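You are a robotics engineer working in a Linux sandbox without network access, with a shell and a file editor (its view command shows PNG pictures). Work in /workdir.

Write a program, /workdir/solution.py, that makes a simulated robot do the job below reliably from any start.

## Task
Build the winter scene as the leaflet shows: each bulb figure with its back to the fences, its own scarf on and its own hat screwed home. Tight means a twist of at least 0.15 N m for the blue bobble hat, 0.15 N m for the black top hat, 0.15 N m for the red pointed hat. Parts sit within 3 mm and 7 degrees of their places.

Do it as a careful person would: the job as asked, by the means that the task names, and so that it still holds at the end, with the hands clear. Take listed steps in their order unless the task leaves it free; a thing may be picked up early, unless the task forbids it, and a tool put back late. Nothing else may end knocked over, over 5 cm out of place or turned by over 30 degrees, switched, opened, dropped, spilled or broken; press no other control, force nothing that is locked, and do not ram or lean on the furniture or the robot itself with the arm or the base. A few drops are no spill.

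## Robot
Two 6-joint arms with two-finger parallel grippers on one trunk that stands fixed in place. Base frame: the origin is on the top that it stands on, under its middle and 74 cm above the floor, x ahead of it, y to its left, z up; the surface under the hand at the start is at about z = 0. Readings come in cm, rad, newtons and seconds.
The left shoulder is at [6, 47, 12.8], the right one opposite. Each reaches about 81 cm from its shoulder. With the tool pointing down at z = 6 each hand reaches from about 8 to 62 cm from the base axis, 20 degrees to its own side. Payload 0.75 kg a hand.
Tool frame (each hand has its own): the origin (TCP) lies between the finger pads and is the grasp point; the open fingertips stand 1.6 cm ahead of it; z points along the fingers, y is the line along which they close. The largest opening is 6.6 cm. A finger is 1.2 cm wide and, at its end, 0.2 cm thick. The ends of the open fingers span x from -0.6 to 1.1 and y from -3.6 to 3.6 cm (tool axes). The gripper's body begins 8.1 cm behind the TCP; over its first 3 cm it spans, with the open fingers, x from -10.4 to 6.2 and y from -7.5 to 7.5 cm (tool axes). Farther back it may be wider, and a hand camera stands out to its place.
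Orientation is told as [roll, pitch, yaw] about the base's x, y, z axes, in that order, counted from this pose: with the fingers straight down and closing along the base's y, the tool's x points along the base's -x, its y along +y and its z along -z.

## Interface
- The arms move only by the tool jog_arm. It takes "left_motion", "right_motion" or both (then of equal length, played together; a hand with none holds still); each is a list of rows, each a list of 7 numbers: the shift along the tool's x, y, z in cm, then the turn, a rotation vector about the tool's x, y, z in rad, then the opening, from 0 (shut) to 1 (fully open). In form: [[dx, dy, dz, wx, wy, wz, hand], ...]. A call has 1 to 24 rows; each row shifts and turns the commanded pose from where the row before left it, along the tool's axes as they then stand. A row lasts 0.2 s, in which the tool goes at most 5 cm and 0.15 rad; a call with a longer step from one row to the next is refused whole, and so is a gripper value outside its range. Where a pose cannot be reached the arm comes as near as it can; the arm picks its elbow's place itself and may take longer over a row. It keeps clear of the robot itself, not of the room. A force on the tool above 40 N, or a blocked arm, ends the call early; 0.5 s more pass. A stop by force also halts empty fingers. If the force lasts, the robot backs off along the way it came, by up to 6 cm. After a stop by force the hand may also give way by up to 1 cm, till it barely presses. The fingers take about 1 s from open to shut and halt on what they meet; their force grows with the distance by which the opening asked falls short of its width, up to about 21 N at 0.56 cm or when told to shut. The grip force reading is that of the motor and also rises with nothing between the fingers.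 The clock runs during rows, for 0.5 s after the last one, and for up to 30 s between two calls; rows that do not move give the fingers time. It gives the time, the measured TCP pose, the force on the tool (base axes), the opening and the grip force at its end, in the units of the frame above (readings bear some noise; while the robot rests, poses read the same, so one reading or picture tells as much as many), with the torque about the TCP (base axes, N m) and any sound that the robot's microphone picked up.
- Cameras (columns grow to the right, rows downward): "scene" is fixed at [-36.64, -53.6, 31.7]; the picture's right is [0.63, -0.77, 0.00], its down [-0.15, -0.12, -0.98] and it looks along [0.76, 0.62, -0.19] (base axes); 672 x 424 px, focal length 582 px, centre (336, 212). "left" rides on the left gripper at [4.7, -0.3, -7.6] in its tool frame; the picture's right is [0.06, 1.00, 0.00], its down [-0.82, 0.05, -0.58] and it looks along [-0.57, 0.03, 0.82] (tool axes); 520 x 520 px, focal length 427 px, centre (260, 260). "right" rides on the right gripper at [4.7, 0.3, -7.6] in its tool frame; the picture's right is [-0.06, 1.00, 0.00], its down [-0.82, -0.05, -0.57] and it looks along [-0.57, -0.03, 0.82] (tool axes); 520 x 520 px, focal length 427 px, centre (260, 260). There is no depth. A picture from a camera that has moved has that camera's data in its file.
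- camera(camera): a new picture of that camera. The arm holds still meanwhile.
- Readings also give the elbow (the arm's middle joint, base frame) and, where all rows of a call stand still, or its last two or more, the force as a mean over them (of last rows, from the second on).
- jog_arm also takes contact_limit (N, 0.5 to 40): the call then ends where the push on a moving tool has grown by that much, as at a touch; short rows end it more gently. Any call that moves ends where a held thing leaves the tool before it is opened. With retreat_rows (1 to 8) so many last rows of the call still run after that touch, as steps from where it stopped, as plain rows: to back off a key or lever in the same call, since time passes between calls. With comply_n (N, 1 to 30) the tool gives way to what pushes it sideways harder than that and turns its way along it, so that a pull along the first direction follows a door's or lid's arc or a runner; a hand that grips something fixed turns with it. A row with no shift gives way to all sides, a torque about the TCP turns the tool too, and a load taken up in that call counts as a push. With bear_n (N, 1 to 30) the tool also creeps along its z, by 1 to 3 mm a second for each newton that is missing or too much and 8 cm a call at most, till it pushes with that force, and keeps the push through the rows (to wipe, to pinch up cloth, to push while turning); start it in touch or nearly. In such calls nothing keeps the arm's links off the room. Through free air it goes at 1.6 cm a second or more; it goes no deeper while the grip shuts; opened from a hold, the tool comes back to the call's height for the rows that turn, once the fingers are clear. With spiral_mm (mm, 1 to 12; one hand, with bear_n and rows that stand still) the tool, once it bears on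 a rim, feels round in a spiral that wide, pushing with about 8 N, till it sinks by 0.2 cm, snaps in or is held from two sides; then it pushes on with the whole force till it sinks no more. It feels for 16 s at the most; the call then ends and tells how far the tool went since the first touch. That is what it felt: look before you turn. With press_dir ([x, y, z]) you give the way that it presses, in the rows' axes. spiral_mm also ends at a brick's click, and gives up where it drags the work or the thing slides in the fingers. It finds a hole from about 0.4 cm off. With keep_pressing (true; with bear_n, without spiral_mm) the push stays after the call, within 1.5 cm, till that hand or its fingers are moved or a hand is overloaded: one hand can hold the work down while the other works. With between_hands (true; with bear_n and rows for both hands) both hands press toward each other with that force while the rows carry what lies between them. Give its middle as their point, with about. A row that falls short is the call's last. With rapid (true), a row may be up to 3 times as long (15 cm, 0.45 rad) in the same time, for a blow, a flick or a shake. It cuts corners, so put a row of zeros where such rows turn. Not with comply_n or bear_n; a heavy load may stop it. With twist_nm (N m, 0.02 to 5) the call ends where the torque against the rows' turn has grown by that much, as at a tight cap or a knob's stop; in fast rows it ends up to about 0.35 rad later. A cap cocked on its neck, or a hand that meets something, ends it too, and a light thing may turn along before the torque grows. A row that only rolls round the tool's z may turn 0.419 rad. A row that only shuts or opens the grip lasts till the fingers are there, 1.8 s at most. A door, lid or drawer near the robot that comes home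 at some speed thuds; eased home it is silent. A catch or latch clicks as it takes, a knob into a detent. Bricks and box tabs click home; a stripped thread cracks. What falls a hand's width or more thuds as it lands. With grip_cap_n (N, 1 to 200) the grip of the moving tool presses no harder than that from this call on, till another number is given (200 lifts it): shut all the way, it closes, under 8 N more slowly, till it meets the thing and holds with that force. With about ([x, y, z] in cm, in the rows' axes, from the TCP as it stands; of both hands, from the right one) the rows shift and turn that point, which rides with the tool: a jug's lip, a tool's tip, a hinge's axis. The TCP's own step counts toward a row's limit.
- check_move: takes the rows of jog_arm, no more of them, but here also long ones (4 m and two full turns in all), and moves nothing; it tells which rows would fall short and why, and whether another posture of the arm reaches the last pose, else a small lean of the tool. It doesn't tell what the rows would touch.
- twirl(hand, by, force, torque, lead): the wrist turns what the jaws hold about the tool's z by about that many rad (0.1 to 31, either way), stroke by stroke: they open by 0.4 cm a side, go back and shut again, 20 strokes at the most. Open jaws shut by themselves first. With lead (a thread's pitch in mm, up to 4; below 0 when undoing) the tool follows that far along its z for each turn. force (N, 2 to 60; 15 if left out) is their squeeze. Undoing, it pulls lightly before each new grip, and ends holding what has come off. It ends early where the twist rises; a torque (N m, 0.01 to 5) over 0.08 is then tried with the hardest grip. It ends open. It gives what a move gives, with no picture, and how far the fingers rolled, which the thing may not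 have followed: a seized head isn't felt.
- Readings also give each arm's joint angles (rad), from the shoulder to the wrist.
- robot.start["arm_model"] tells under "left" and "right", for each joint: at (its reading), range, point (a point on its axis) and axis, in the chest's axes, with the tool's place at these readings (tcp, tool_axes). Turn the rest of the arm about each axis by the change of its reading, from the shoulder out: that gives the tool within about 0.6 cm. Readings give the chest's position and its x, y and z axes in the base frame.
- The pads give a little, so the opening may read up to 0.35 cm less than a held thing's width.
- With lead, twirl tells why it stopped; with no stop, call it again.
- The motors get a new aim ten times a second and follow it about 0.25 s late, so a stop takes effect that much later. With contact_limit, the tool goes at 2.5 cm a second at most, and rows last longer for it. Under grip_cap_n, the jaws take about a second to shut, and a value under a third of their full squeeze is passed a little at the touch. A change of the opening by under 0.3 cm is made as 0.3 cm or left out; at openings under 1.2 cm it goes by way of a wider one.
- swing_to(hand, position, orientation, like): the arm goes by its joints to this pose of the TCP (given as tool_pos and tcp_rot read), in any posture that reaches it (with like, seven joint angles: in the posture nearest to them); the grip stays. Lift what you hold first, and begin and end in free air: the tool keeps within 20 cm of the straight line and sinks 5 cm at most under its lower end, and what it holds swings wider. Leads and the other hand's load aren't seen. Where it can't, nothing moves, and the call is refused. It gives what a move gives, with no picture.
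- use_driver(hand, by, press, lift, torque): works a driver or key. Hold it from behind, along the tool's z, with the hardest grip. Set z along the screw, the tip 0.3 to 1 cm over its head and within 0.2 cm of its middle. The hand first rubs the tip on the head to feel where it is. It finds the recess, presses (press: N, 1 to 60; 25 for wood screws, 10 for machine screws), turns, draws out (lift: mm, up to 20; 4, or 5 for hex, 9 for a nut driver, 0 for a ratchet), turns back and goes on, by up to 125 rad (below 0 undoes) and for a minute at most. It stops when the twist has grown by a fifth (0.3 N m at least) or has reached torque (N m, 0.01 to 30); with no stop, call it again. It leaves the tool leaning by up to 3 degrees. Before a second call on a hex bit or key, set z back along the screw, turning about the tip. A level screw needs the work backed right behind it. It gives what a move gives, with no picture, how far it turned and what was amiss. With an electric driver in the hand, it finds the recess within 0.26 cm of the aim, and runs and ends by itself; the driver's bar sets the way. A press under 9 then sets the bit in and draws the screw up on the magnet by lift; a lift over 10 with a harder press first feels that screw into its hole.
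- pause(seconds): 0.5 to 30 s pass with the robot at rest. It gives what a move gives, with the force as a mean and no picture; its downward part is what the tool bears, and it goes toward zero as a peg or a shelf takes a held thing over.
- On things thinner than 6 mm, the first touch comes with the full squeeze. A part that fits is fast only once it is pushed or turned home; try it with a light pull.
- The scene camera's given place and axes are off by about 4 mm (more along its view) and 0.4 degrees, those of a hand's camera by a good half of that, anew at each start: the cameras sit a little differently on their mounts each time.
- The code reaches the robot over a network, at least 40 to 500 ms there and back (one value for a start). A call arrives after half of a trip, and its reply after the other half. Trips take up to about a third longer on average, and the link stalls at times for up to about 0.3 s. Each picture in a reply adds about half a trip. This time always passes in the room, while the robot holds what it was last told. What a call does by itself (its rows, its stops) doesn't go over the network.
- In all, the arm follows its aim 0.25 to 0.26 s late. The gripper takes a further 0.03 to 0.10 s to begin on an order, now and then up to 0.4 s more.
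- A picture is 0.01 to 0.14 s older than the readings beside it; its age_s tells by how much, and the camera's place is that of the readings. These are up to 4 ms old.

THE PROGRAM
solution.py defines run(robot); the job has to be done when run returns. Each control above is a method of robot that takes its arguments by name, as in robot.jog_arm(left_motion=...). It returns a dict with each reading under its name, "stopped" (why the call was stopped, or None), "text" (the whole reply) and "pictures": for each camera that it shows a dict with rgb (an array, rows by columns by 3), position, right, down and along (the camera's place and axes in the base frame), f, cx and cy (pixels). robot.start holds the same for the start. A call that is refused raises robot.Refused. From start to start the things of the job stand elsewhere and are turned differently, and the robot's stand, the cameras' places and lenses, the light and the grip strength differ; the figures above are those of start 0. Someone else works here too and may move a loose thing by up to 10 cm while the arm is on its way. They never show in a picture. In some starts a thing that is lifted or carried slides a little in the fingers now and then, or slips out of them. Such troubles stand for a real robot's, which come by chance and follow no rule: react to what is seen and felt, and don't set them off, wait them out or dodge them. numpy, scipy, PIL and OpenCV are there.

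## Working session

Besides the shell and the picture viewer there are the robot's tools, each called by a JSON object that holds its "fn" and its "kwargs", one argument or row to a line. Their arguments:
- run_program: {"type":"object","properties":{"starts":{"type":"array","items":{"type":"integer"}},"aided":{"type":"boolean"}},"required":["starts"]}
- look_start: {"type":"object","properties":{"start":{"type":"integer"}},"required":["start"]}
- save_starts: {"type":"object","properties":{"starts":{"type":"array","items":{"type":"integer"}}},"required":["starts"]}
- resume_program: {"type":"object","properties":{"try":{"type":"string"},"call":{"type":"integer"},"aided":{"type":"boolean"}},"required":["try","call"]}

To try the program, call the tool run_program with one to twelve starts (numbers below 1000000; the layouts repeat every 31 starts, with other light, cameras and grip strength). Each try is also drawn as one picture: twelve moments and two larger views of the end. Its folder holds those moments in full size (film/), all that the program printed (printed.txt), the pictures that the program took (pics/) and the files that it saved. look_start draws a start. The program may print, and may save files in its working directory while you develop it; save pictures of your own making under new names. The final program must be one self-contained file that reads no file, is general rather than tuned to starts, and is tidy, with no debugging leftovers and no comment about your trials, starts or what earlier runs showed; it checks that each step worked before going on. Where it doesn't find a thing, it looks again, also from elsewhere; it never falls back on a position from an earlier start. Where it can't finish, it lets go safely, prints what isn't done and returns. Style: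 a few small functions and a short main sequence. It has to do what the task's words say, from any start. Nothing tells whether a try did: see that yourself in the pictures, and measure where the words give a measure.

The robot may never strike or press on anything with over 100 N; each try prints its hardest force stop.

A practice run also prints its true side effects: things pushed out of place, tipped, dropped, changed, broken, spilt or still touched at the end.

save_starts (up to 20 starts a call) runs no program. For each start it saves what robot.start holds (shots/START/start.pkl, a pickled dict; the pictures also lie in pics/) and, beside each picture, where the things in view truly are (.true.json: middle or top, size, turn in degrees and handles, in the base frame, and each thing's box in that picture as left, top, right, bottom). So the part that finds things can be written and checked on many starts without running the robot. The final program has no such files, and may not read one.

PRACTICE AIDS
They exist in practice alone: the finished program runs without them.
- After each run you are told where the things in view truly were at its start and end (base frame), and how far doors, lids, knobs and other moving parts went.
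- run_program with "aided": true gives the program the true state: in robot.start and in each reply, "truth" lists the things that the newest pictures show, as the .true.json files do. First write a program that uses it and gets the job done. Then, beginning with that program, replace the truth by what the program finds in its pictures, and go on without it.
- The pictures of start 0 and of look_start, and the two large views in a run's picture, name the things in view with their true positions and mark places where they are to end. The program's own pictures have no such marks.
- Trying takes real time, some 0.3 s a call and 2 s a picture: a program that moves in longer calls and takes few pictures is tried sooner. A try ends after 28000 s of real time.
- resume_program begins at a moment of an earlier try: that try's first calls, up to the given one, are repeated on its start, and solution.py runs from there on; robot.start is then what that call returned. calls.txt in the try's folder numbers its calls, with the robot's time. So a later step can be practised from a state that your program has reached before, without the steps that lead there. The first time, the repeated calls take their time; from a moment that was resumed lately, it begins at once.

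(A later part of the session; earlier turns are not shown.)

View /workdir/runs/046_start42/film.png

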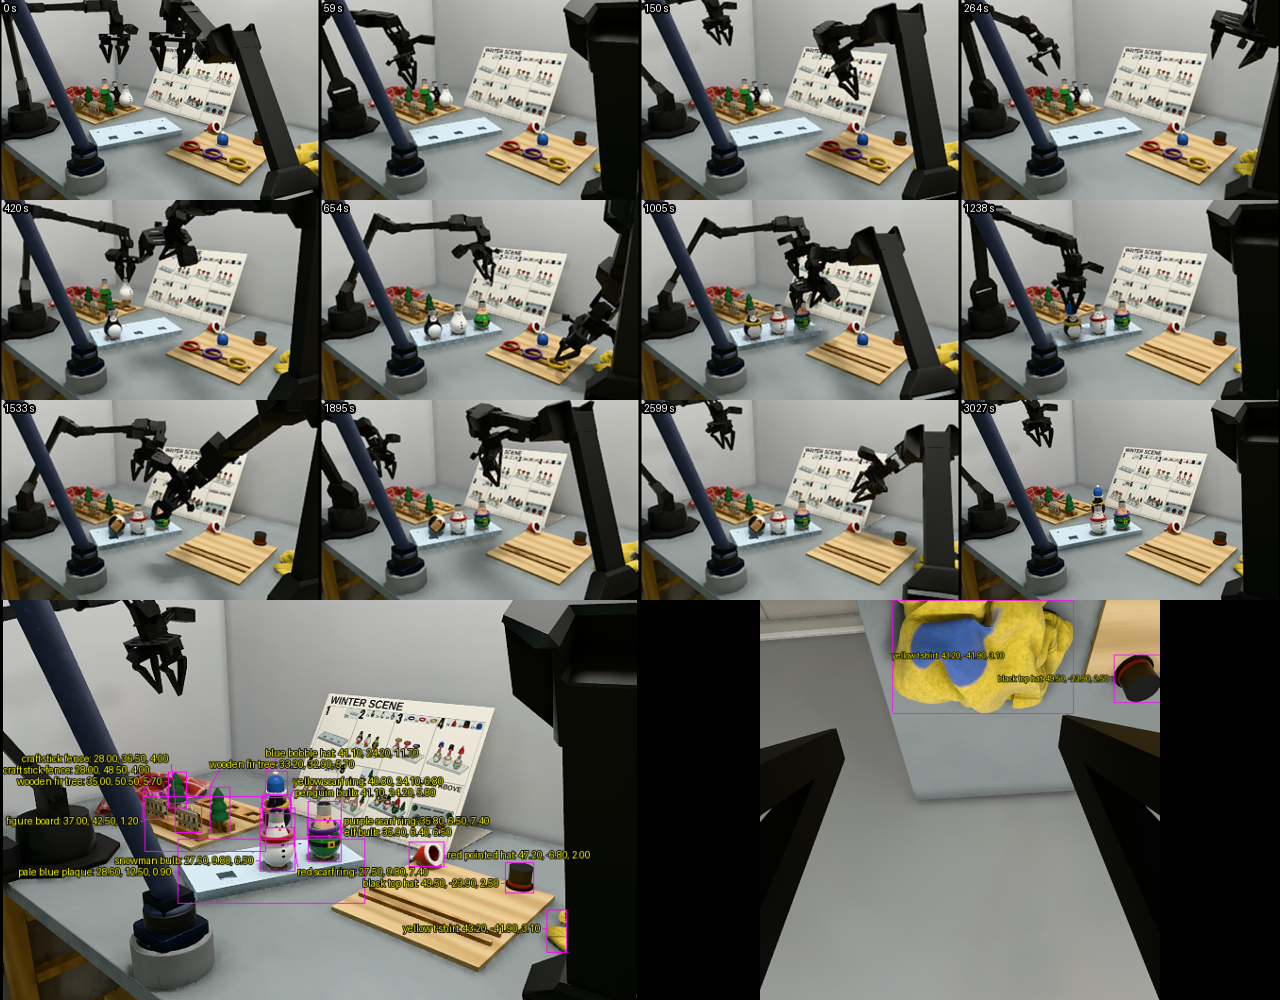

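```bash
cd /workdir && cat rl.py exp/log.py; sed -n 555,575p runs/046_start42/calls.txt | cut -c1-250
```

```text
from dev import *
def pickles(p):
    f=open(p,'rb');L=[]
    while True:
        try:L.append(pickle.load(f))
        except EOFError:return L
class Run:
    def __init__(s,name):
        s.d=d='/workdir/runs/'+name;s.start=pickle.load(open(d+'/start.pkl','rb'));s.log=pickles(d+'/log.pkl');s.c=c=pickle.load(open(d+'/cal.pkl','rb'));s.sc=sc=Scene(Fake(s.start))
        for a in sc.arms:a.assume(c[a.side]);a.table_colour=c[a.side+'_col']
        F=c['furniture'];sc.furniture=list(zip((FIGURE_BOARD,HAT_BOARD,LEAFLET,WALLS),[*F[:3],shift(*(F[0]+F[1])[:3,3]/2)]));sc.ground=Ground.__new__(Ground);sc.ground.room=c['room'];s.by={t.name:t for t in(sc.plaque,*sc.things)};s.G=c['G']
    def at(s,i):
        l=s.log[i];sc=s.sc;sc.link.reply=dict(l['read'],stopped=None,text='')
        for n,(T,p) in l['things'].items():s.by[n].pose,s.by[n].placed=T,p
        for a in sc.arms:a.load,a.grip=(s.by[l['loads'][a.side][0]],l['loads'][a.side][1]) if a.side in l['loads'] else(None,None)
        return l
    def view(s,i):
        l=s.at(i);a=s.sc.arms[l['side']=='right'];a.picture=lambda:View(a,dict(l['pic'],rgb=cv2.imdecode(l['png'],1)));return s.sc.picture(a)
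    def truth(s,i,w):return [(carry(s.G,t['centre']).round(2),round(t['yaw']+heading(s.G)/DEG),t['tilt']) for t in s.log[i]['truth'] or [] if w in t['name']]
    def im(s,i,names=(),pieces=()):
        v=s.view(i);P=[(s.by[n].shape,s.by[n].pose) for n in names if s.by[n].pose is not None]+list(pieces)+[(a.load.shape,a.tool@a.grip) for a in s.sc.arms if a.load]
        im=draw(v,P);cv2.putText(im,str(i),(4,20),0,.7,(0,0,255),2);return im
def sheet(ims,name,cols=3,size=400):
    ims=[cv2.resize(i,(size,size),interpolation=cv2.INTER_AREA) for i in ims];ims+=[0*ims[0]]*(-len(ims)%cols)
    cv2.imwrite('/workdir/v/'+name+'.png',np.vstack([np.hstack(ims[k:k+cols]) for k in range(0,len(ims),cols)]))


import pickle,sys,os,time,traceback,functools
LOG=[];ST=dict(sc=None,depth=0,truth={},G=np.eye(4),tag='',t0=time.time())
KEY={'purple scarf':'purple','bobble hat':'bobble','pointed hat':'pointed'}
def key_of(th):return KEY.get(th.name,th.name.replace('left ','').replace('right ',''))
def P(*a):print('%5.0f'%ST['sc'].link.reply['time_s'],' '*ST['depth'],*a)
def strip(r):return {k:v for k,v in r.items() if k not in('truth','text','pictures')}
def rel(A,B):
    d=inv(A)@B;return 'd%s t%.1f y%.1f'%((d[:3,3]).round(2),lean(d)/DEG,heading(d)/DEG)
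def note_truth(T):
    for t in T or []:
        if 'yaw' not in t:continue
        L=ST['truth'].setdefault(t['name'],[]);two='tree' in t['name'] or 'fence' in t['name']
        old=min(L,key=lambda o:length(np.array(o['centre'])-t['centre']),default=None)
        if two:
            same=[u for u in T if u['name']==t['name']]
            if len({tuple(u['centre']) for u in same})>1:L[:]=list({tuple(u['centre']):u for u in same}.values());continue
            if old is not None and length(np.array(old['centre'])-t['centre'])<.5:L.remove(old)
            L.append(t);L[:]=L[-4:];continue
        if old is not None:
            d=length(np.array(old['centre'])-t['centre']);cur=ST.get('cur')
            if (d>.35 or abs(old['tilt']-t['tilt'])>6) and not(cur and key_of(cur) in t['name']):P('!!MOVED',t['name'],old['centre'],old['yaw'],old['tilt'],'->',t['centre'],t['yaw'],t['tilt'])
            L.remove(old)
        L.append(t)
def truth(th,T):
    ts=[t for t in ST.get('now') or [] if key_of(th) in t['name']]
    if not ts or T is None:return 'T?'
    m=carry(T,th.shape.middle);t=min(ts,key=lambda t:length(carry(ST['G'],t['centre'])-m))
    s='Terr%s tilt %.0f/%d'%((m-carry(ST['G'],t['centre'])).round(2),lean(T)/DEG,t['tilt'])
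    if len(th.turns)>1 and t['tilt']<20:s+=' yaw%.0f'%wrap((heading(T)-heading(ST['G']))/DEG-t['yaw'],360 if th.shape.marks else 180)
    return s
def _picture(s,a,_pic=Scene.picture):
    ST['calls']+=1;r=s.link.robot.camera(camera=a.side);a.picture=lambda:View(a,r['pictures'][a.side]);v=_pic(s,a)
    rec=dict(tag=ST['tag'],side=a.side,pic={k:x for k,x in r['pictures'][a.side].items() if k!='rgb'},png=cv2.imencode('.png',v.rgb)[1],truth=r.get('truth'),read=strip(s.link.reply),t=r.get('time_s'),
        things={t.name:(t.pose,t.placed) for t in(s.plaque,*s.things)},loads={b.side:(b.load.name,b.grip) for b in s.arms if b.load})
    v.n=ST['n']=ST.get('n',-1)+1
    with open('log.pkl','ab') as f:pickle.dump(rec,f)
    if r.get('truth'):ST['now']=r['truth']
    note_truth(r.get('truth'));return v
Scene.picture=_picture
def _call(s,control,_c=Link.call,**k):
    ST['calls']+=1;r=_c(s,control,**k);extra=[l for l in r['text'].split('\n') if any(w in l.lower() for w in('sound','heard','thud','click','crack','reach'))and 'joints allow' not in l]
    if (r['stopped'] and 'torque grew' not in r['stopped']) or extra:P('!!',(r['stopped'] or '').replace('the commanded pose is now the measured one','')[:100],[e.split('can:')[-1] for e in extra],[(a.q,a.tool[:3,3].round(),a.read('force')) for a in ST['sc'].arms if a.side+'_motion' in k],ST['tag'])
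    return r
Link.call=_call
def wrapf(name,after=None,before=None,nest=False):
    f=globals()[name]
    @functools.wraps(f)
    def g(*a,**k):
        m=before(*a,**k) if before else None
        ST['depth']+=nest;old=ST['tag'];ST['tag']=name if nest else old
        try:r=f(*a,**k)
        finally:ST['depth']-=nest;ST['tag']=old
        if after:after(r,m,*a,**k)
        return r
    globals()[name]=g
def fs(f):return 'm%.2f(l%.2f s%.2f n%d)%s'%(f.merit,f.likeness,f.support,f.count,' face' if f.face_seen else '')
def vs(V):return [v.n for v in V] if len(V)<9 else len(V)
def a_cal(r,m,sc):
    t=ST['truth'].get('pale blue plaque')
    if t:ST['G']=sc.plaque.pose@inv(pose(rot_z(t[0]['yaw']*DEG),[*t[0]['centre'][:2],0]))
    P('cal',len(r),'miss %.1f'%ST['miss'],sc.plaque.pose[:2,3],round(heading(sc.plaque.pose)/DEG,1),'G',ST['G'][:2,3])
def a_survey(r,m,sc):
    c={a.side:a.errors for a in sc.arms};c.update({a.side+'_col':a.table_colour for a in sc.arms});c['plaque']=sc.plaque.pose;c['furniture']=[T for _,T in sc.furniture];c['G']=ST['G'];c['room']=sc.ground.room
    c['things']={t.name:(t.pose,t.face_seen) for t in sc.things};pickle.dump(c,open('cal.pkl','wb'))
def alltruth():ST['now']=[t for L in ST['truth'].values() for t in L]
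wrapf('calibrate',lambda r,m,*a:ST.update(miss=r[1].max(initial=0)) or (r[1].max(initial=0)>10 and P('calmiss',r[1].round(0))))
wrapf('calibrate_arms',a_cal,nest=True);wrapf('survey',a_survey,nest=True)
wrapf('find',lambda r,m,th,V,*a:(alltruth(),P('find',th.name,vs(V),fs(r),truth(th,r.pose))))
wrapf('find_near',lambda r,m,th,V,o:(alltruth(),P('near',th.name if ST['tag']=='review' else '',vs(V),fs(r),truth(th,r.pose),('| '+rel(th.nearest_place(r.pose),r.pose)) if th.base.placed and length(th.places()[0][:3,3]-r.pose[:3,3])<2 else '')))
wrapf('last_look',lambda r,m,sc,a,th:P('last',ST['n'],fs(r),(th.middle-m).round(2),truth(th,th.pose)),lambda sc,a,th:th.middle)
import resource
def b_adv(sc,th):
    ST['cur']=th;P('==',th.name,th.tries,'cpu%.0f real%.0f mem%d call%d'%(time.process_time(),time.time()-ST['t0'],resource.getrusage(0).ru_maxrss/1024,ST['calls']))
    A=('errors','sag','way','aim','opening','table_colour','booked')
    with open('states.pkl','ab') as f:pickle.dump(dict(call=ST['calls'],thing=th.name,G=ST['G'],truth=ST['truth'],arms=[{k:getattr(a,k) for k in A} for a in sc.arms],room=sc.ground.room,furniture=[T for _,T in sc.furniture],
        things=[{k:getattr(t,k) for k in('pose','last_seen','face_seen','placed','turned','tight','caught','tries','troubles')} for t in(sc.plaque,*sc.things)]),f)
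ST['calls']=0
wrapf('advance',before=b_adv,nest=True)
wrapf('plan_moves',lambda M,m,sc,th:P('plan',*['%s p%.0f @%s %s'%(x.arm.side,180-lean(x.grip)/DEG,carry(inv(x.grip),PAD*UP).round(1),'in' if x.last else x.end[:3,3].round()) for x in M]))
wrapf('grasp',lambda r,m,sc,a,th,s,g,*x:P('grasp',a.side,a.width,step_between(r,g)[3:].round(2)))
def a_ease(r,m,a,T,*x):
    if not r or length(step_between(a.tool,T)[3:])>.45:P('ease',r,step_between(a.tool,T)[3:].round(2))
wrapf('ease_to',a_ease)
def a_load(r,m,a,V,*x):
    th=a.load;s='';b=th.base;ts=[t for t in ST.get('now') or [] if key_of(th) in t['name']];tb=ST['truth'].get(next((k for k in ST['truth'] if key_of(b) in k),None))
    if ts and tb and b.pose is not None:
        m=carry(r.pose,th.shape.middle);t=min(ts,key=lambda t:length(carry(ST['G'],t['centre'])-m));B=pose(rot_z(tb[0]['yaw']*DEG),tb[0]['centre'])@shift(*-b.shape.middle)
        s='Tmm%s tilt %.0f/%d'%((10*(carry(inv(b.pose),m)-carry(inv(B),t['centre']))).round(1),lean(r.pose)/DEG,t['tilt'])
        if len(th.turns)>1:s+=' yaw%.0f'%wrap((heading(r.pose)-heading(b.pose))/DEG-t['yaw']+tb[0]['yaw'],180)
    P('load',vs(V),'s%.2f n%d'%(r.support,r.count),rel(a.tool@a.grip,r.pose),s)
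wrapf('fit_load',a_load)
def _fo(shape,*a,_f=fit_outline,**k):
    r=_f(shape,*a,**k)
    if ST.get('first'):ST['first']=0;ST['base']=r
    return r
fit_outline=_fo
def b_lined(sc,b,*a):ST['first']=1;return b.pose
wrapf('lined_up',lambda r,m,sc,b,*a:P('base','s%.2f n%d'%(ST['base'].support,ST['base'].count),rel(m,b.pose)),b_lined)
wrapf('sight_plaque',lambda r,m,v,*a:ST['tag']!='calibrate_arms' and (r is None or r.support<.8 or r.count<50) and P('plaque',v.n,r and fs(r)))
wrapf('follow_plaque',lambda r,m,sc:sc.plaque.pose is not m and P('plaque moved',rel(m,sc.plaque.pose),truth(sc.plaque,sc.plaque.pose)),lambda sc:sc.plaque.pose)
wrapf('better_plaque_pose',lambda r,m,sc,f:P('slack %.3f'%plaque_slack(sc,sc.plaque.pose),r is not None and ('-> %.3f'%plaque_slack(sc,r),rel(sc.plaque.pose,r))))
wrapf('line_up',lambda r,m,a,g,w:P('lineup %.0fs'%(a.link.reply['time_s']-m),rel(g,a.tool@a.grip)),lambda a,g,w:a.link.reply['time_s'])
wrapf('enter',lambda r,m,a,p,k:not r and P('BLOCKED',rel(p,a.tool@a.grip)))
wrapf('press_home',lambda r,m,a,p:P('home' if r else 'NOT HOME',rel(p,a.tool@a.grip),a.read('force'),a.width))
def a_stroke(r,m,a,h,g,ang,tw):
    if r or abs(ang)<1 or ang<0:P('turned %.2f of %.2f -> %.1f'%(h.turned-m,ang,h.turned),a.side,r,ST['strokes'][-2:])
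wrapf('stroke',a_stroke,lambda a,h,*x:h.turned);ST['strokes']=[]
def _jog(s,steps,_j=Arm.jog,**k):
    b=s.tool;r=_j(s,steps,**k)
    if 'twist_nm' in k:ST['strokes'].append('%s w%.2f tq%.2f'%('' if r else '!',s.width,s.read('ft_torque')[2]))
    return r
Arm.jog=_jog
wrapf('review',nest=True,before=lambda sc:P('review'));wrapf('put_away',before=lambda sc,a:P('put_away'));wrapf('hand_over',before=lambda *a:P('hand_over'));wrapf('straighten',before=lambda *a:P('straighten'));wrapf('set_upright',before=lambda *a:P('set_upright'));wrapf('set_down',before=lambda *a:P('set_down'))
wrapf('look_at',lambda r,m,sc,p,*a:not r and P('NO VIEW',np.atleast_2d(p).mean(0)))
def verdict(sc):
    T=ST['truth'];pl=T.get('pale blue plaque')
    if not pl:return
    B=inv(pose(rot_z(pl[0]['yaw']*DEG),[*pl[0]['centre'][:2],0]));out=[]
    for th in sc.things:
        S=shift(*th.spot) if th.snug else shift(*th.base.spot)@shift(*th.spot)@shift(z=-th.thread);goal=carry(S,th.shape.middle)
        ts=[t for k,L in T.items() if key_of(th) in k for t in L]
        if not ts:out.append(th.name+' ?');continue
        t=min(ts,key=lambda t:length(carry(B,t['centre'])-goal));e=carry(B,t['centre'])-goal;y=wrap(t['yaw']-pl[0]['yaw'],360 if th.shape.marks else 180)*(len(th.turns)>1)
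        P('final',th.name,e.round(2),'tilt',t['tilt'],'yaw',y)
        if length(e)>.3 or t['tilt']>6 or abs(y)>6:out.append('%s %.2f t%d y%d'%(th.name,length(e),t['tilt'],y))
    P('VERDICT',out or 'OK','cpu%.0f real%.0f'%(time.process_time(),time.time()-ST['t0']))
_run=run
def _init(s,robot,_i=Scene.__init__):_i(s,robot);ST['sc']=s
Scene.__init__=_init
def run(robot):
    sys.stdout=open('out.txt','w',buffering=1);np.set_printoptions(precision=2,suppress=True,linewidth=170,floatmode='maxprec')
    pickle.dump(dict(robot.start),open('start.pkl','wb'))
    try:resumed(robot,*RESUME) if 'RESUME' in globals() else _run(robot)
    except Exception:print(traceback.format_exc())
    verdict(ST['sc'])

def resumed(robot,name,call):
    d='/workdir/runs/'+name;f=open(d+'/states.pkl','rb')
    while True:
        S=pickle.load(f)
        if S['call']==call:break
    class R:
        start=pickle.load(open(d+'/start.pkl','rb'))
        def __getattr__(s,k):return getattr(robot,k)
    pickle.dump(R.start,open('start.pkl','wb'));open('cal.pkl','wb').write(open(d+'/cal.pkl','rb').read())
    sc=Scene(R());ST.update(G=S['G'],truth=S['truth'],calls=call);sc.link.call('pause',seconds=.5)
    for a,x in zip(sc.arms,S['arms']):a.__dict__.update(x);a.assume(x['errors'])
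    for t,x in zip((sc.plaque,*sc.things),S['things']):t.__dict__.update(x)
    F=S['furniture'];sc.furniture=list(zip((FIGURE_BOARD,HAT_BOARD,LEAFLET,WALLS),[*F[:3],shift(*(F[0]+F[1])[:3,3]/2)]));sc.ground=Ground.__new__(Ground);sc.ground.room=S['room']
    if 'patch' in globals():patch(sc)
    build(sc);free_hands(sc)
555 1250.9 s jog_arm
556 1253.3 s jog_arm
557 1254.6 s jog_arm
558 1255.8 s jog_arm
559 1257.3 s jog_arm
560 1263.0 s jog_arm
561 1264.3 s jog_arm
562 1266.8 s jog_arm
563 1268.1 s jog_arm
564 1269.4 s jog_arm
565 1270.8 s jog_arm
566 1279.4 s jog_arm
567 1280.7 s jog_arm
568 1281.8 s jog_arm
569 1284.0 s jog_arm
570 1285.3 s jog_arm
571 1288.2 s jog_arm
572 1288.5 s camera
573 1293.8 s jog_arm
574 1294.1 s camera
575 1298.8 s jog_arm
```

```bash
cd /workdir && cat src/d_arm.py src/f_move.py
```

```text
# ---------------------------------------------------------------- arm

OPENING = 6.6
FRICTION_LAG = np.array([0.3, 0.55, 0.6, 0.25, 0.25, 0.45]) * DEG
ERROR_SPREAD = np.r_[np.array([0.8, 0.3, 0.35, 3, 1.5, 3.5, 0.17, 0.17, 0.17]) * DEG, 0.17, 0.17, 0.17,
                     0.3 * DEG, 0.3 * DEG, 0.3, 0.3, 0.1]


class Link:
    """The robot, and its newest readings of both arms."""

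    def __init__(self, robot):
        self.robot, self.start, self.reply = robot, robot.start, robot.start

    def call(self, control, **arguments):
        self.reply = getattr(self.robot, control)(**arguments)
        return self.reply


class Arm:
    """One arm. Its aim and readings are in the motors' terms; all other poses are true ones, that is, calibrated."""

    def __init__(self, link, side):
        self.link, self.side = link, side
        self.motors, self.chain = (Chain(link.start["arm_model"][side], np.array(link.start["chest position"]))
                                   for _ in range(2))
        self.mount = self.lens = inv(self.read_pose()) @ camera_pose(link.start["pictures"][side])
        self.errors = np.zeros(len(ERROR_SPREAD))
        self.sag, self.way = np.zeros(6), np.zeros(6)
        self.aim, self.opening = self.read_pose(), min(self.width, OPENING)
        self.load = self.grip = self.table_colour = None
        self.booked = []  # postures that the other arm has to leave room for

    def read(self, name):
        return np.array(self.link.reply[f"{self.side}_{name}"])

    def read_pose(self):
        return pose(Rotation.from_euler("xyz", self.read("tcp_rot")).as_matrix() @ FINGERS_DOWN,
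                    self.read("tool_pos"))

    @property
    def width(self):
        return float(self.read("grip_width"))

    @property
    def q(self):
        return self.motors.solve(self.read_pose())

    @property
    def tool(self):
        return self.chain.tool(self.q)

    def assume(self, errors):
        """Takes these joint offsets and errors of the camera's mount and of the arm's stand as true."""
        self.errors, self.chain.offsets, self.lens = errors, errors[:6], nudged(self.mount, errors[6:12])
        self.chain.stand = nudged(shift(*self.chain.shoulder), np.insert(errors[12:], 2, 0))

    def pieces(self, q=None, width=None):
        """The shapes and poses of the hand, the limbs and what the hand holds."""
        elbow, wrist, tool = self.chain.links(self.q if q is None else q)
        limbs = [(LIMB, pose(axes_along(b - a), a)) for a, b in ((self.chain.shoulder, elbow), (elbow, wrist))]
        load = [(self.load.shape, tool @ self.grip)] if self.load else []
        return hand_pieces(tool, self.width if width is None else width) + limbs + load

    def jog(self, steps, **options):
        """Plays steps of the aim (turn, shift); returns whether they all ran as asked."""
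        for first in range(0, len(steps), 24):
            part = steps[first:first + 24]
            rows = [[*map(float, s[3:]), *map(float, s[:3]), self.opening / OPENING] for s in part]
            reply = self.link.call("jog_arm", **{f"{self.side}_motion": rows}, **options)
            for step in part:
                self.aim = nudged(self.aim, step)
            cut_short = reply["stopped"] or "out of reach" in reply["text"]
            if cut_short:
                self.forget_aim()
            self.check_load()
            if cut_short:
                return False
        return True

    def check_load(self):
        thing = self.load
        if thing and (self.width < 0.55 * thing.width_in(self.grip) or "left the tool" in (self.link.reply["stopped"] or "")):
            thing.pose, self.load = self.tool @ self.grip, None
            thing.lose()
            raise Dropped(f"the {thing.name} has slipped out of the fingers")

    def forget_aim(self):
        self.aim = self.read_pose()
        self.sag, self.way = np.zeros(6), np.zeros(6)

    def mend_elbow(self):
        """Bends the elbow back if it has snapped through; rows cannot do that."""
        if self.read("joint angles")[3] < self.motors.crook + 0.05:
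            T = shift(*2 * unit(self.motors.shoulder - self.motors.links(self.q)[1])) @ self.read_pose()
            self.link.call("swing_to", hand=self.side, position=T[:3, 3].tolist(), orientation=self.read("tcp_rot").tolist(),
                           like=np.insert(self.motors.solve(T), 2, 0).tolist())
            self.forget_aim()
            self.aim = T

    def steps_through(self, aims, pace):
        """Row steps that take the aim through these joint angles, none longer than the pace."""
        steps, here = [], self.aim
        start = self.motors.solve(here)
        for end in aims:
            for count in itertools.count(1):
                poses = [here] + [self.motors.tool(start + (end - start) * (k + 1) / count) for k in range(count)]
                leg = np.array([step_between(a, b) for a, b in zip(poses, poses[1:])])
                if length(leg[:, :3]).max() < 0.145 and length(leg[:, 3:]).max() < pace:
                    break
            steps += list(leg)
            start, here = end, poses[-1]
        return steps

    def aim_for(self, q):
        """The aim that holds the joints at q: it leads by what friction and weight take."""
        return q + self.sag + self.way * FRICTION_LAG

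    def follow(self, path, pace=3.5, still=0, **options):
        """Follows a path of joint angles."""
        before, aims = self.q, []
        for q in path:
            moving = np.abs(q - before) > 0.15 * DEG
            self.way = np.where(moving, np.sign(q - before), self.way)
            aims.append(self.aim_for(q))
            before = np.where(moving, q, before)
        return self.jog(self.steps_through(aims, pace) + [np.zeros(6)] * still, **options)

    def learn(self, share=0.7):
        """Notes how far the joints have come to rest from their aim, in free air."""
        self.sag += share * (self.motors.solve(self.aim) - self.aim_for(self.q))

    def relax(self):
        """Brings the aim back to where the arm is, so that it presses on nothing."""
        self.way = np.zeros(6)
        self.follow([self.q])

    def slide(self, offsets, **options):
        """Shifts the aim, a row for each of these offsets from where it is now; the hand keeps its direction."""
        steps = np.diff([np.zeros(3), *offsets], axis=0) @ self.aim[:3, :3]
        return self.jog([np.r_[0, 0, 0, step] for step in steps], **options)

    def set_opening(self, width, **options):
        self.opening = float(np.clip(width, 0, OPENING))
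        self.jog([np.zeros(6)], **options)

    def picture(self):
        shot = self.link.robot.camera(camera=self.side)["pictures"][self.side]
        return View(self, shot)


# ---------------------------------------------------------------- moving among things

LOOKING_AXES = [hand_axes(*angles) for angles in grid(np.arange(0, 360, 20), np.arange(-75, 76, 15), (-20, 0, 20)) * DEG]


def gap_between(moving, fixed, enough=5.0):
    """The least distance from the moving pieces to the fixed ones, up to what is enough."""
    for shape, T in moving:
        middle = carry(T, shape.middle)
        near = [(s, S) for s, S in fixed if length(carry(S, s.middle) - middle) < s.radius + shape.radius + enough]
        points = carry(T, shape.points) if near else None
        for other, S in near:
            local = (points - S[:3, 3]) @ S[:3, :3]
            local = local[(np.abs(local - other.middle) < other.half + max(enough, 0)).all(1)]
            enough = min(enough, other.distance(local).min(initial=enough))
    return enough


def lowest(pieces):
    """The height of the pieces' lowest point, leaving out the limbs."""
    return min(T[2, 3] + (shape.points @ T[2, :3]).min() for shape, T in pieces if shape is not LIMB)


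def straight(chain, A, B, step=1.0):
    """Joint angles along the straight way between two tool poses."""
    way = step_between(A, B)
    count = 1 + int(max(length(way[3:]) / step, length(way[:3]) / 0.1))
    return [chain.solve(nudged(A, way * (k + 1) / count)) for k in range(count)]


def joint_distance(a, b):
    """About the longest way that a point of the hand travels between two postures."""
    return length((a - b) * [50, 50, 40, 22, 22, 11])


def route(arm, goal, obstacles, margin, height=13.0):
    """Postures that lead to the goal by free air: clear of the obstacles and well above the table."""
    ends = [arm.q, goal]

    def room_at(q):
        pieces = arm.pieces(q)
        return np.array([gap_between(pieces, obstacles, margin), min(lowest(pieces[:3]), lowest(pieces) + height / 2)])

    rooms = [room_at(q) for q in ends]

    def free(q):
        """Near its ends the way may be about as tight and as low as they are."""
        near_ends = [room - 0.1 + np.array([0.05, 0.25]) * joint_distance(q, end) for room, end in zip(rooms, ends)]
        return (room_at(q) >= np.min([(margin, height), *near_ends], 0)).all()

    def open_way(a, b):
        shares = np.linspace(0, 1, 2 + int(joint_distance(a, b) / 2.5))[1:]
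        return all(free(a + (b - a) * s) for s in np.random.default_rng(0).permutation(shares))

    def stops_near(q):
        """The posture itself, then ever more raised and drawn back ones that can be reached from it."""
        yield q
        T, inward = arm.chain.tool(q), unit(arm.chain.shoulder - arm.chain.tool(q)[:3, 3]) * [1, 1, 0]
        for up, back, tip in ((6, 0, 0), (6, 0, 0.3), (6, 4, 0), (12, 5, 0), (12, 0, 0.5), (12, 12, 0), (20, 10, 0.4),
                              (2, 12, 0), (25, 20, 0.5)):
            stop = arm.chain.solve(pose(rot(tip * np.cross(UP, inward)) @ T[:3, :3], T[:3, 3] + up * UP + back * inward))
            stop = arm.chain.eased(q + wrap(stop - q))
            if open_way(q, stop):
                yield stop

    firsts, lasts = [], []
    for first, last in itertools.zip_longest(stops_near(ends[0]), stops_near(goal)):
        known = len(firsts), len(lasts)
        firsts += [] if first is None else [first]
        lasts += [] if last is None else [last]
        for (i, a), (j, b) in itertools.product(enumerate(firsts), enumerate(lasts)):
            if (i >= known[0] or j >= known[1]) and open_way(a, b):
                return [a] * (i > 0) + [b] * (j > 0) + [goal]
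    return None


def travel(scene, arm, goal):
    """Takes the arm to a posture by free air, slowly where that is narrow; returns whether it got there."""
    arm.mend_elbow()
    for margin, pace in ((2.5, 3.5), (1.5, 1.5)):
        stops = route(arm, goal, scene.obstacles(arm), margin)
        if stops:
            break
    else:
        return False
    arm.booked = []
    if not arm.follow([q for stop in stops for q in (stop, stop, stop)], pace):
        if scene.link.reply["stopped"]:
            raise Trouble(f"the {arm.side} arm was stopped on its way")
        return False
    arm.learn()
    return True


def park(scene, arm):
    """Draws the arm back to its own side; returns whether it got there."""
    homes = (pose(hand_axes(0, -20 * DEG), (32, side * arm.chain.shoulder[1], z)) for side, z in ((0.95, 30), (0.8, 36)))
    return any(travel(scene, arm, arm.chain.solve(home)) for home in homes)


def go_to(scene, arm, goal, later=()):
    """Takes the arm to a posture, and the other arm out of its way, also for the postures that come later."""
    mate = scene.other(arm)
    mate.booked = []
    in_the_way = not mate.load and min(gap_between(arm.pieces(q), mate.pieces(), 4) for q in (goal, *later)) < 4
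    if in_the_way or not travel(scene, arm, goal):
        if mate.load or not (park(scene, mate) and travel(scene, arm, goal)):
            raise Trouble(f"the {arm.side} arm finds no way")
    for _ in range(3):
        if joint_distance(arm.q, goal) > 0.6:
            arm.follow([goal], still=1)
            arm.learn()
    arm.booked = list(later)


def glide(arm, T, pace=1.0, **options):
    """Moves the tool in a straight line."""
    return arm.follow(straight(arm.chain, arm.tool, T, pace), 1.5 * pace, **options)


def ease_to(arm, T, legs=(0.4, 0.7, 1)):
    """Glides to a pose in legs that take up what the joints lag; returns False where something is in the way."""
    start = arm.tool
    for share in legs:
        goal = nudged(start, share * step_between(start, T))
        glide(arm, goal, 0.7, still=1)
        if length(step_between(arm.tool, goal)[3:]) > 1.1:
            return False
        arm.learn()
    return True


def viewpoints(arm, target, distance):
    """Postures, with the camera's place, that have the target just clear of the fingertips."""
    sight = carry(arm.lens, distance * unit(np.array([0, -0.22, 1.0])))
    tools = np.array([pose(R, target - R @ sight) for R in LOOKING_AXES])
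    postures = arm.chain.solve(tools)
    within = (arm.chain.eased(postures) == postures).all(1)
    return zip(postures[within], (tools @ arm.lens)[within, :3, 3])


def look(scene, arm, points, distances=(30,), slope=60 * DEG, earlier=(), without=(), floor=13.0):
    """Takes a picture of the points from a clear place, looking down at about the slope and unlike the earlier views."""
    points = np.atleast_2d(points)
    target, obstacles, options, here = points.mean(0), scene.obstacles(arm), [], arm.q
    screens = scene.screens(arm, without)
    if arm.opening < OPENING:
        arm.set_opening(OPENING)
    for rank, distance in enumerate(distances):
        for q, eye in viewpoints(arm, target, distance):
            way = unit(eye - target)
            alike = sum(np.exp(-(length(way - unit(view.eye - target)) / 0.8) ** 2) for view in earlier)
            cost = 2 * (np.arcsin(way[2]) - slope) ** 2 + 3 * alike + 0.15 * rank + joint_distance(q, here) / 300
            options.append((cost, q, eye))
    good = []
    for cost, q, eye in sorted(options, key=lambda option: option[0]):
        if len(good) > 3 and cost > good[3][0]:
            break
        if lowest(arm.pieces(q)) > floor and gap_between(arm.pieces(q), obstacles, 2.5) >= 2.5:
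            covered = hidden(eye, points, screens).mean()
            good = sorted(good + [(cost + 3 * covered, q)] * int(covered < 0.8), key=lambda option: option[0])
    for _, q in good[:8]:
        if travel(scene, arm, q):
            return scene.picture(arm)
    return None
```

```bash
cd /workdir && ls runs/046_start42/ runs/046_start42/film | head -40; cat src/j_plan.py
```

```text
runs/046_start42/:
cal.pkl
calls.txt
film
film.png
log.pkl
out.txt
pics
printed.txt
solution.py
start.pkl
states.pkl

runs/046_start42/film:
00_0s.png
01_59s.png
02_150s.png
03_264s.png
04_420s.png
05_654s.png
06_1005s.png
07_1238s.png
08_1533s.png
09_1895s.png
10_2599s.png
11_3027s.png


# ---------------------------------------------------------------- planning

MEETINGS = np.array([pose(R, (x, 0, 29)) for x in (27, 35) for R in Rotation.random(900, random_state=0).as_matrix()])


@dataclass
class Move:
    """One hand takes a thing and brings it somewhere."""
    arm: Arm
    grip: np.ndarray  # the thing's pose in the tool's frame
    start: np.ndarray = None
    end: np.ndarray = None
    last: bool = False


def grips_of(thing, firm):
    """The grips in which the shut fingers touch the thing only where they pinch it, and a cost for each."""
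    grips, costs = [], []
    pinches = [pinch for pinch in thing.pinches if pinch.firm == firm]
    for (rank, pinch), pitch in itertools.product(enumerate(pinches), np.arange(-140, 141, 10) * DEG):
        fingers = hand_pieces(inv(pinch.grip(0, pitch)), pinch.width + 0.4)
        if gap_between(fingers, [(thing.shape, np.eye(4))], 1) > 0:
            for turn in ANY_TURN if thing.shape.marks else (0,):
                grips.append(pinch.grip(turn * DEG, pitch))
                costs.append(abs(pitch) + 0.3 * rank)
    return np.array(grips), np.array(costs)


def rise_for(thing):
    """How far above its place a thing is held before it goes in."""
    return thing.depth + (1.8 if thing.snug else 1.0)


def lift_for(thing):
    """How far a thing is lifted straight up from where it rests: from a figure, till it is clear of it."""
    return max(2.6, rise_for(thing) if thing.pose[2, 3] > 5 else 0)


class Holds:
    """The ways for an arm to hold a thing, in each of some grips, at any of some poses.

    For each it has three postures: at the pose, risen above it, and with the fingers drawn off.
    """

    def __init__(self, arm, thing, poses, grips, rise, obstacles, ease=1.0):
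        self.arm, self.thing, self.poses, self.grips, self.obstacles, self.ease = arm, thing, poses, grips, obstacles, ease
        T = np.array(poses)[:, None] @ np.linalg.inv(grips)
        spans = [carry(grip, thing.shape.points) for grip in grips]
        back = np.array([shift(z=span[np.abs(span[:, 0]) < 2, 2].min(initial=0) - 2.4) for span in spans])
        leaning = arm.chain.solve(np.array([T @ back @ pose(rot_y(lean)) for lean in (0, 0.2, -0.2)]))
        first_easy = np.minimum(arm.chain.slack(leaning), 0.1).argmax(0)
        off = np.take_along_axis(leaning, first_easy[None, ..., None], 0)[0]
        self.postures = np.stack([arm.chain.solve(T), arm.chain.solve(shift(z=rise) @ T), off], -2)
        slack = arm.chain.slack(self.postures).min(-1)
        bend = self.postures[..., 2].min(-1) - arm.chain.crook
        strains = (0.6 * np.arccos(np.clip(-T[..., 2, 2], -1, 1)) ** 2 + 4 * np.maximum(0.4 - slack, 0) ** 2
                   + 12 * np.maximum(0.65 - bend, 0) ** 2)
        easy = (slack > 0.025 + 0.035 * ease) & (np.ptp(self.postures, axis=-2).max(-1) < 0.9)
        self.strains, self.known = np.where(easy, strains, np.inf), {}

    def crowding(self, p, g, also=()):
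        """A cost for how near the open hand comes to other things; infinite if it would touch."""
        at, _, off = self.postures[p, g]
        cost, obstacles = 0, [*self.obstacles, *also]
        for q in (at, (at + off) / 2, off):
            hand, *fingers, upper, fore = self.arm.pieces(q, self.thing.jaws_for(self.grips[g]))[:5]
            tips = gap_between(fingers, obstacles, min(1.2, lowest(fingers) + 0.1))
            body = gap_between([hand, upper, fore], obstacles, min(3.0, lowest([hand])))
            if tips < 0.25 * self.ease - 0.1 or body < 0.5 * self.ease + 0.15:
                return np.inf
            cost = max(cost, (1.2 - tips) ** 2 + 0.2 * (3 - body) ** 2)
        return cost

    def best(self, g=0):
        """For a grip: the least cost, and the index of the pose that has it."""
        if g not in self.known:
            self.known[g] = (np.inf, 0)
            for p in np.argsort(self.strains[:, g]):
                if not self.strains[p, g] < self.known[g][0] - 0.05:
                    break
                self.known[g] = min(self.known[g], (self.strains[p, g] + self.crowding(p, g), p))
        return self.known[g]

    def pose_for(self, g):
        return self.poses[self.best(g)[1]]


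def postures_for(arm, thing, T, grip, rise=0.0):
    """The arm's postures that hold the thing at a pose, risen above it, and with the fingers drawn off."""
    return Holds(arm, thing, [T], [grip], rise, []).postures[0, 0]


def upright_at(spot):
    return [pose(rot_z(turn * DEG), (*spot[:2], 0)) for turn in ANY_TURN]


def rests(scene, thing, lying, count=12):
    """Ways to set the thing down on bare table within easy reach of one arm or both, each a list of poses."""
    radius = 1 + (thing.shape.radius if lying else length(thing.shape.half[:2]))
    free = scene.ground.free_spots(radius)
    free = free[np.min([shape.distance(carry(inv(T), free + UP)) for shape, T in scene.around(thing)], 0) > radius]
    far = np.array([np.abs(length((free - arm.chain.shoulder)[:, :2]) - 42) for arm in scene.arms])
    costs = np.array([far.min(0) + 0.15 * length(free - thing.middle), far.max(0)]) + np.maximum(18 - free[:, 0], 0)
    for k in range(count if len(free) else 0):
        spot = free[costs[k % 2].argmin()]
        costs += 100 * (length(free - spot) < 6)
        for way in range(0, 360, 60) if lying else ():
            yield [shift(*spot) @ T for T in resting(thing.shape, thing.tilts[-1:], (way,), (90, 270))]
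        if not lying:
            yield upright_at(spot)


class Planner:
    """Finds ways to bring a thing to its place, where needed by way of the table or from hand to hand."""

    def __init__(self, scene, thing, ease, firm=True):
        self.scene, self.thing, self.ease, self.obstacles = scene, thing, ease, scene.around(thing)
        self.grips, self.costs = grips_of(thing, firm)
        self.lying, start = lean(thing.pose) > 45 * DEG, thing.pose
        if self.lying and thing.shape is not FENCE:  # a round thing's roll is counted from the top
            start = start @ pose(rot_z(np.arctan2(start[2, 1], start[2, 0])))
        self.takes, self.puts = self.holds(thing.alike(start), lift_for(thing)), self.holds(thing.places(), rise_for(thing))

    def holds(self, poses, rise=2.6):
        return [Holds(arm, self.thing, poses, self.grips, rise, self.obstacles, self.ease) for arm in self.scene.arms]

    def move(self, takes, puts, limit):
        """The cheapest move of one hand that costs less than the limit, or None."""
        best = None
        for take, put in zip(takes, puts):
            least = self.costs + take.strains.min(0) + put.strains.min(0)
            for g in np.argsort(least):
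                if not least[g] < limit - 0.1:
                    break
                cost = self.costs[g] + take.best(g)[0]
                if cost < limit and cost + put.best(g)[0] < limit:
                    limit = cost + put.best(g)[0]
                    best = Move(take.arm, self.grips[g], take.pose_for(g), put.pose_for(g), puts is self.puts)
        return best

    def direct(self, limit):
        face_unknown = self.thing.shape.marks and self.lying
        move = None if face_unknown else self.move(self.takes, self.puts, limit)
        return move and [move]

    def goes_on(self, rest, limit):
        """Whether the thing can be taken from this pose to its place or, if it lies, at least be stood up."""
        takes = self.holds(self.thing.alike(rest))
        if lean(rest) > 45 * DEG and self.thing.stands and self.move(takes, self.holds(upright_at(rest[:2, 3])), limit):
            return True
        return bool(self.move(takes, self.puts, limit))

    def by_table(self, limit, lying=False, onward=None):
        """A move that sets the thing down where it can be taken anew, in the grips of this planner or of the onward one."""
        for ends in rests(self.scene, self.thing, lying) if (self.lying if lying else self.thing.stands) else ():
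            move = self.move(self.takes, self.holds(ends), limit)
            if move and (onward or self).goes_on(move.end, limit):
                return [move]
        return None

    def meeting(self, giver, first, second):
        """A pose in the air at which the thing can go from this arm's grip to the other's, as each of them has it."""
        thing, taker = self.thing, self.scene.other(giver)
        for grip in thing.alike(second)[::1 + len(thing.fits) // 10]:
            if gap_between(*(hand_pieces(inv(g), thing.jaws_for(g)) for g in (first, grip)), 0.9) < 0.9:
                continue
            give, take = (Holds(arm, thing, MEETINGS, [g], 0, self.obstacles) for arm, g in ((giver, first), (taker, grip)))
            strains = (give.strains + take.strains)[:, 0]
            for p in np.argsort(strains)[:6]:
                if strains[p] + sum(a.crowding(p, 0, b.arm.pieces(b.postures[p, 0, 0], 2)[:5])
                                    for a, b in ((give, take), (take, give))) < 6:
                    return MEETINGS[p], MEETINGS[p] @ inv(grip) @ second
        return None

    def ends(self, all_holds):
        """Each way to take the thing or to put it in, as a move that stays where it is, with its cost."""
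        last = all_holds is self.puts
        for holds, (g, grip) in itertools.product(all_holds, enumerate(self.grips)):
            yield holds.best(g)[0] + last * self.costs[g], Move(holds.arm, grip, holds.pose_for(g), holds.pose_for(g), last)

    def linked(self, moves):
        """Lets each of the moves end where the next one can take over; returns whether that is possible."""
        for give, take in itertools.pairwise(moves):
            meeting = self.meeting(give.arm, give.grip, take.grip)
            if not meeting:
                return False
            give.end, take.start = meeting
        return True

    def by_hand(self, limit, onward=None):
        """Moves between which the thing goes to the other hand and, if need be, back; the later ones in the onward grips."""
        onward = onward or self
        pairs = () if self.thing.stands else itertools.product(self.ends(self.takes), onward.ends(onward.puts))
        options = sorted(((a + b, first, last) for (a, first), (b, last) in pairs if a + b < limit), key=lambda option: option[0])
        across = [[first, last] for _, first, last in options if first.arm is not last.arm]
        there_and_back = ([first, Move(self.scene.other(first.arm), grip), last]
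                          for _, first, last in options if first.arm is last.arm for grip in onward.grips[np.argsort(onward.costs)])
        return next(filter(self.linked, [*across, *itertools.islice(there_and_back, 1500)]), None)


def plan_moves(scene, thing):
    """The next moves on the thing's way to its place."""
    for ease, limit in ((1, 5), (0.2, 7.5)):
        planner = Planner(scene, thing, ease)
        moves = (planner.direct(limit - 1.3) or planner.by_table(limit - 1.3) or planner.direct(limit) or planner.by_table(limit)
                 or planner.by_hand(limit + 2) or planner.by_table(limit, lying=True))
        if not (moves or thing.pinches[-1].firm):
            makeshift = Planner(scene, thing, ease, False)
            moves = (makeshift.by_table(limit, False, planner) or makeshift.by_hand(limit + 2, planner)
                     or makeshift.by_table(limit, True, planner))
        if moves:
            return moves
    raise Trouble(f"there is no way to bring the {thing.name} to its place")


def plaque_slack(scene, T):
    """With the plaque at this pose: how easily the hats and fences are reached from straight above."""
    spots = [carry(T, (*pocket, 13.3)) for pocket in PLAQUE.POCKETS] + [carry(T, (x, 5, z)) for x in (-4.7, 4.7) for z in (7, 10)]
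    slacks = []
    for arm in scene.arms:
        tools = [pose(hand_axes(np.arctan2(*(spot - arm.chain.shoulder)[1::-1])), spot) for spot in spots]
        slacks.append(arm.chain.slack(arm.chain.solve(np.array(tools))))
    return np.max(slacks, 0).min()


def better_plaque_pose(scene, first):
    """A free pose near the plaque's first one at which the arms reach it well, or None if it lies well enough."""
    def cost(T):
        step = step_between(scene.plaque.pose, T)
        return 0.004 * length(step[3:]) + 0.06 * length(step[:3]) - min(plaque_slack(scene, T), 0.12)

    if plaque_slack(scene, scene.plaque.pose) > 0.085:
        return None
    others = scene.around(scene.plaque)
    steps = [(x, y, turn) for x, y, turn in grid(np.arange(-4, 4.1, 0.5), np.arange(-4, 4.1, 0.5), (-18, -9, 0, 9, 18))
             if np.hypot(x, y) < 4.05]
    for T in sorted((first @ pose(rot_z(turn * DEG), (x, y, 0)) for x, y, turn in steps), key=cost):
        if cost(T) > cost(scene.plaque.pose) - 0.01:
            break
        way = step_between(scene.plaque.pose, T)
        gaps = [gap_between([(PLAQUE, nudged(scene.plaque.pose, share * way))], others, 1) for share in (0, 0.5, 1)]
        if min(gaps[1:]) >= min(gaps[0], 0.9):
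            return T
    return None
```

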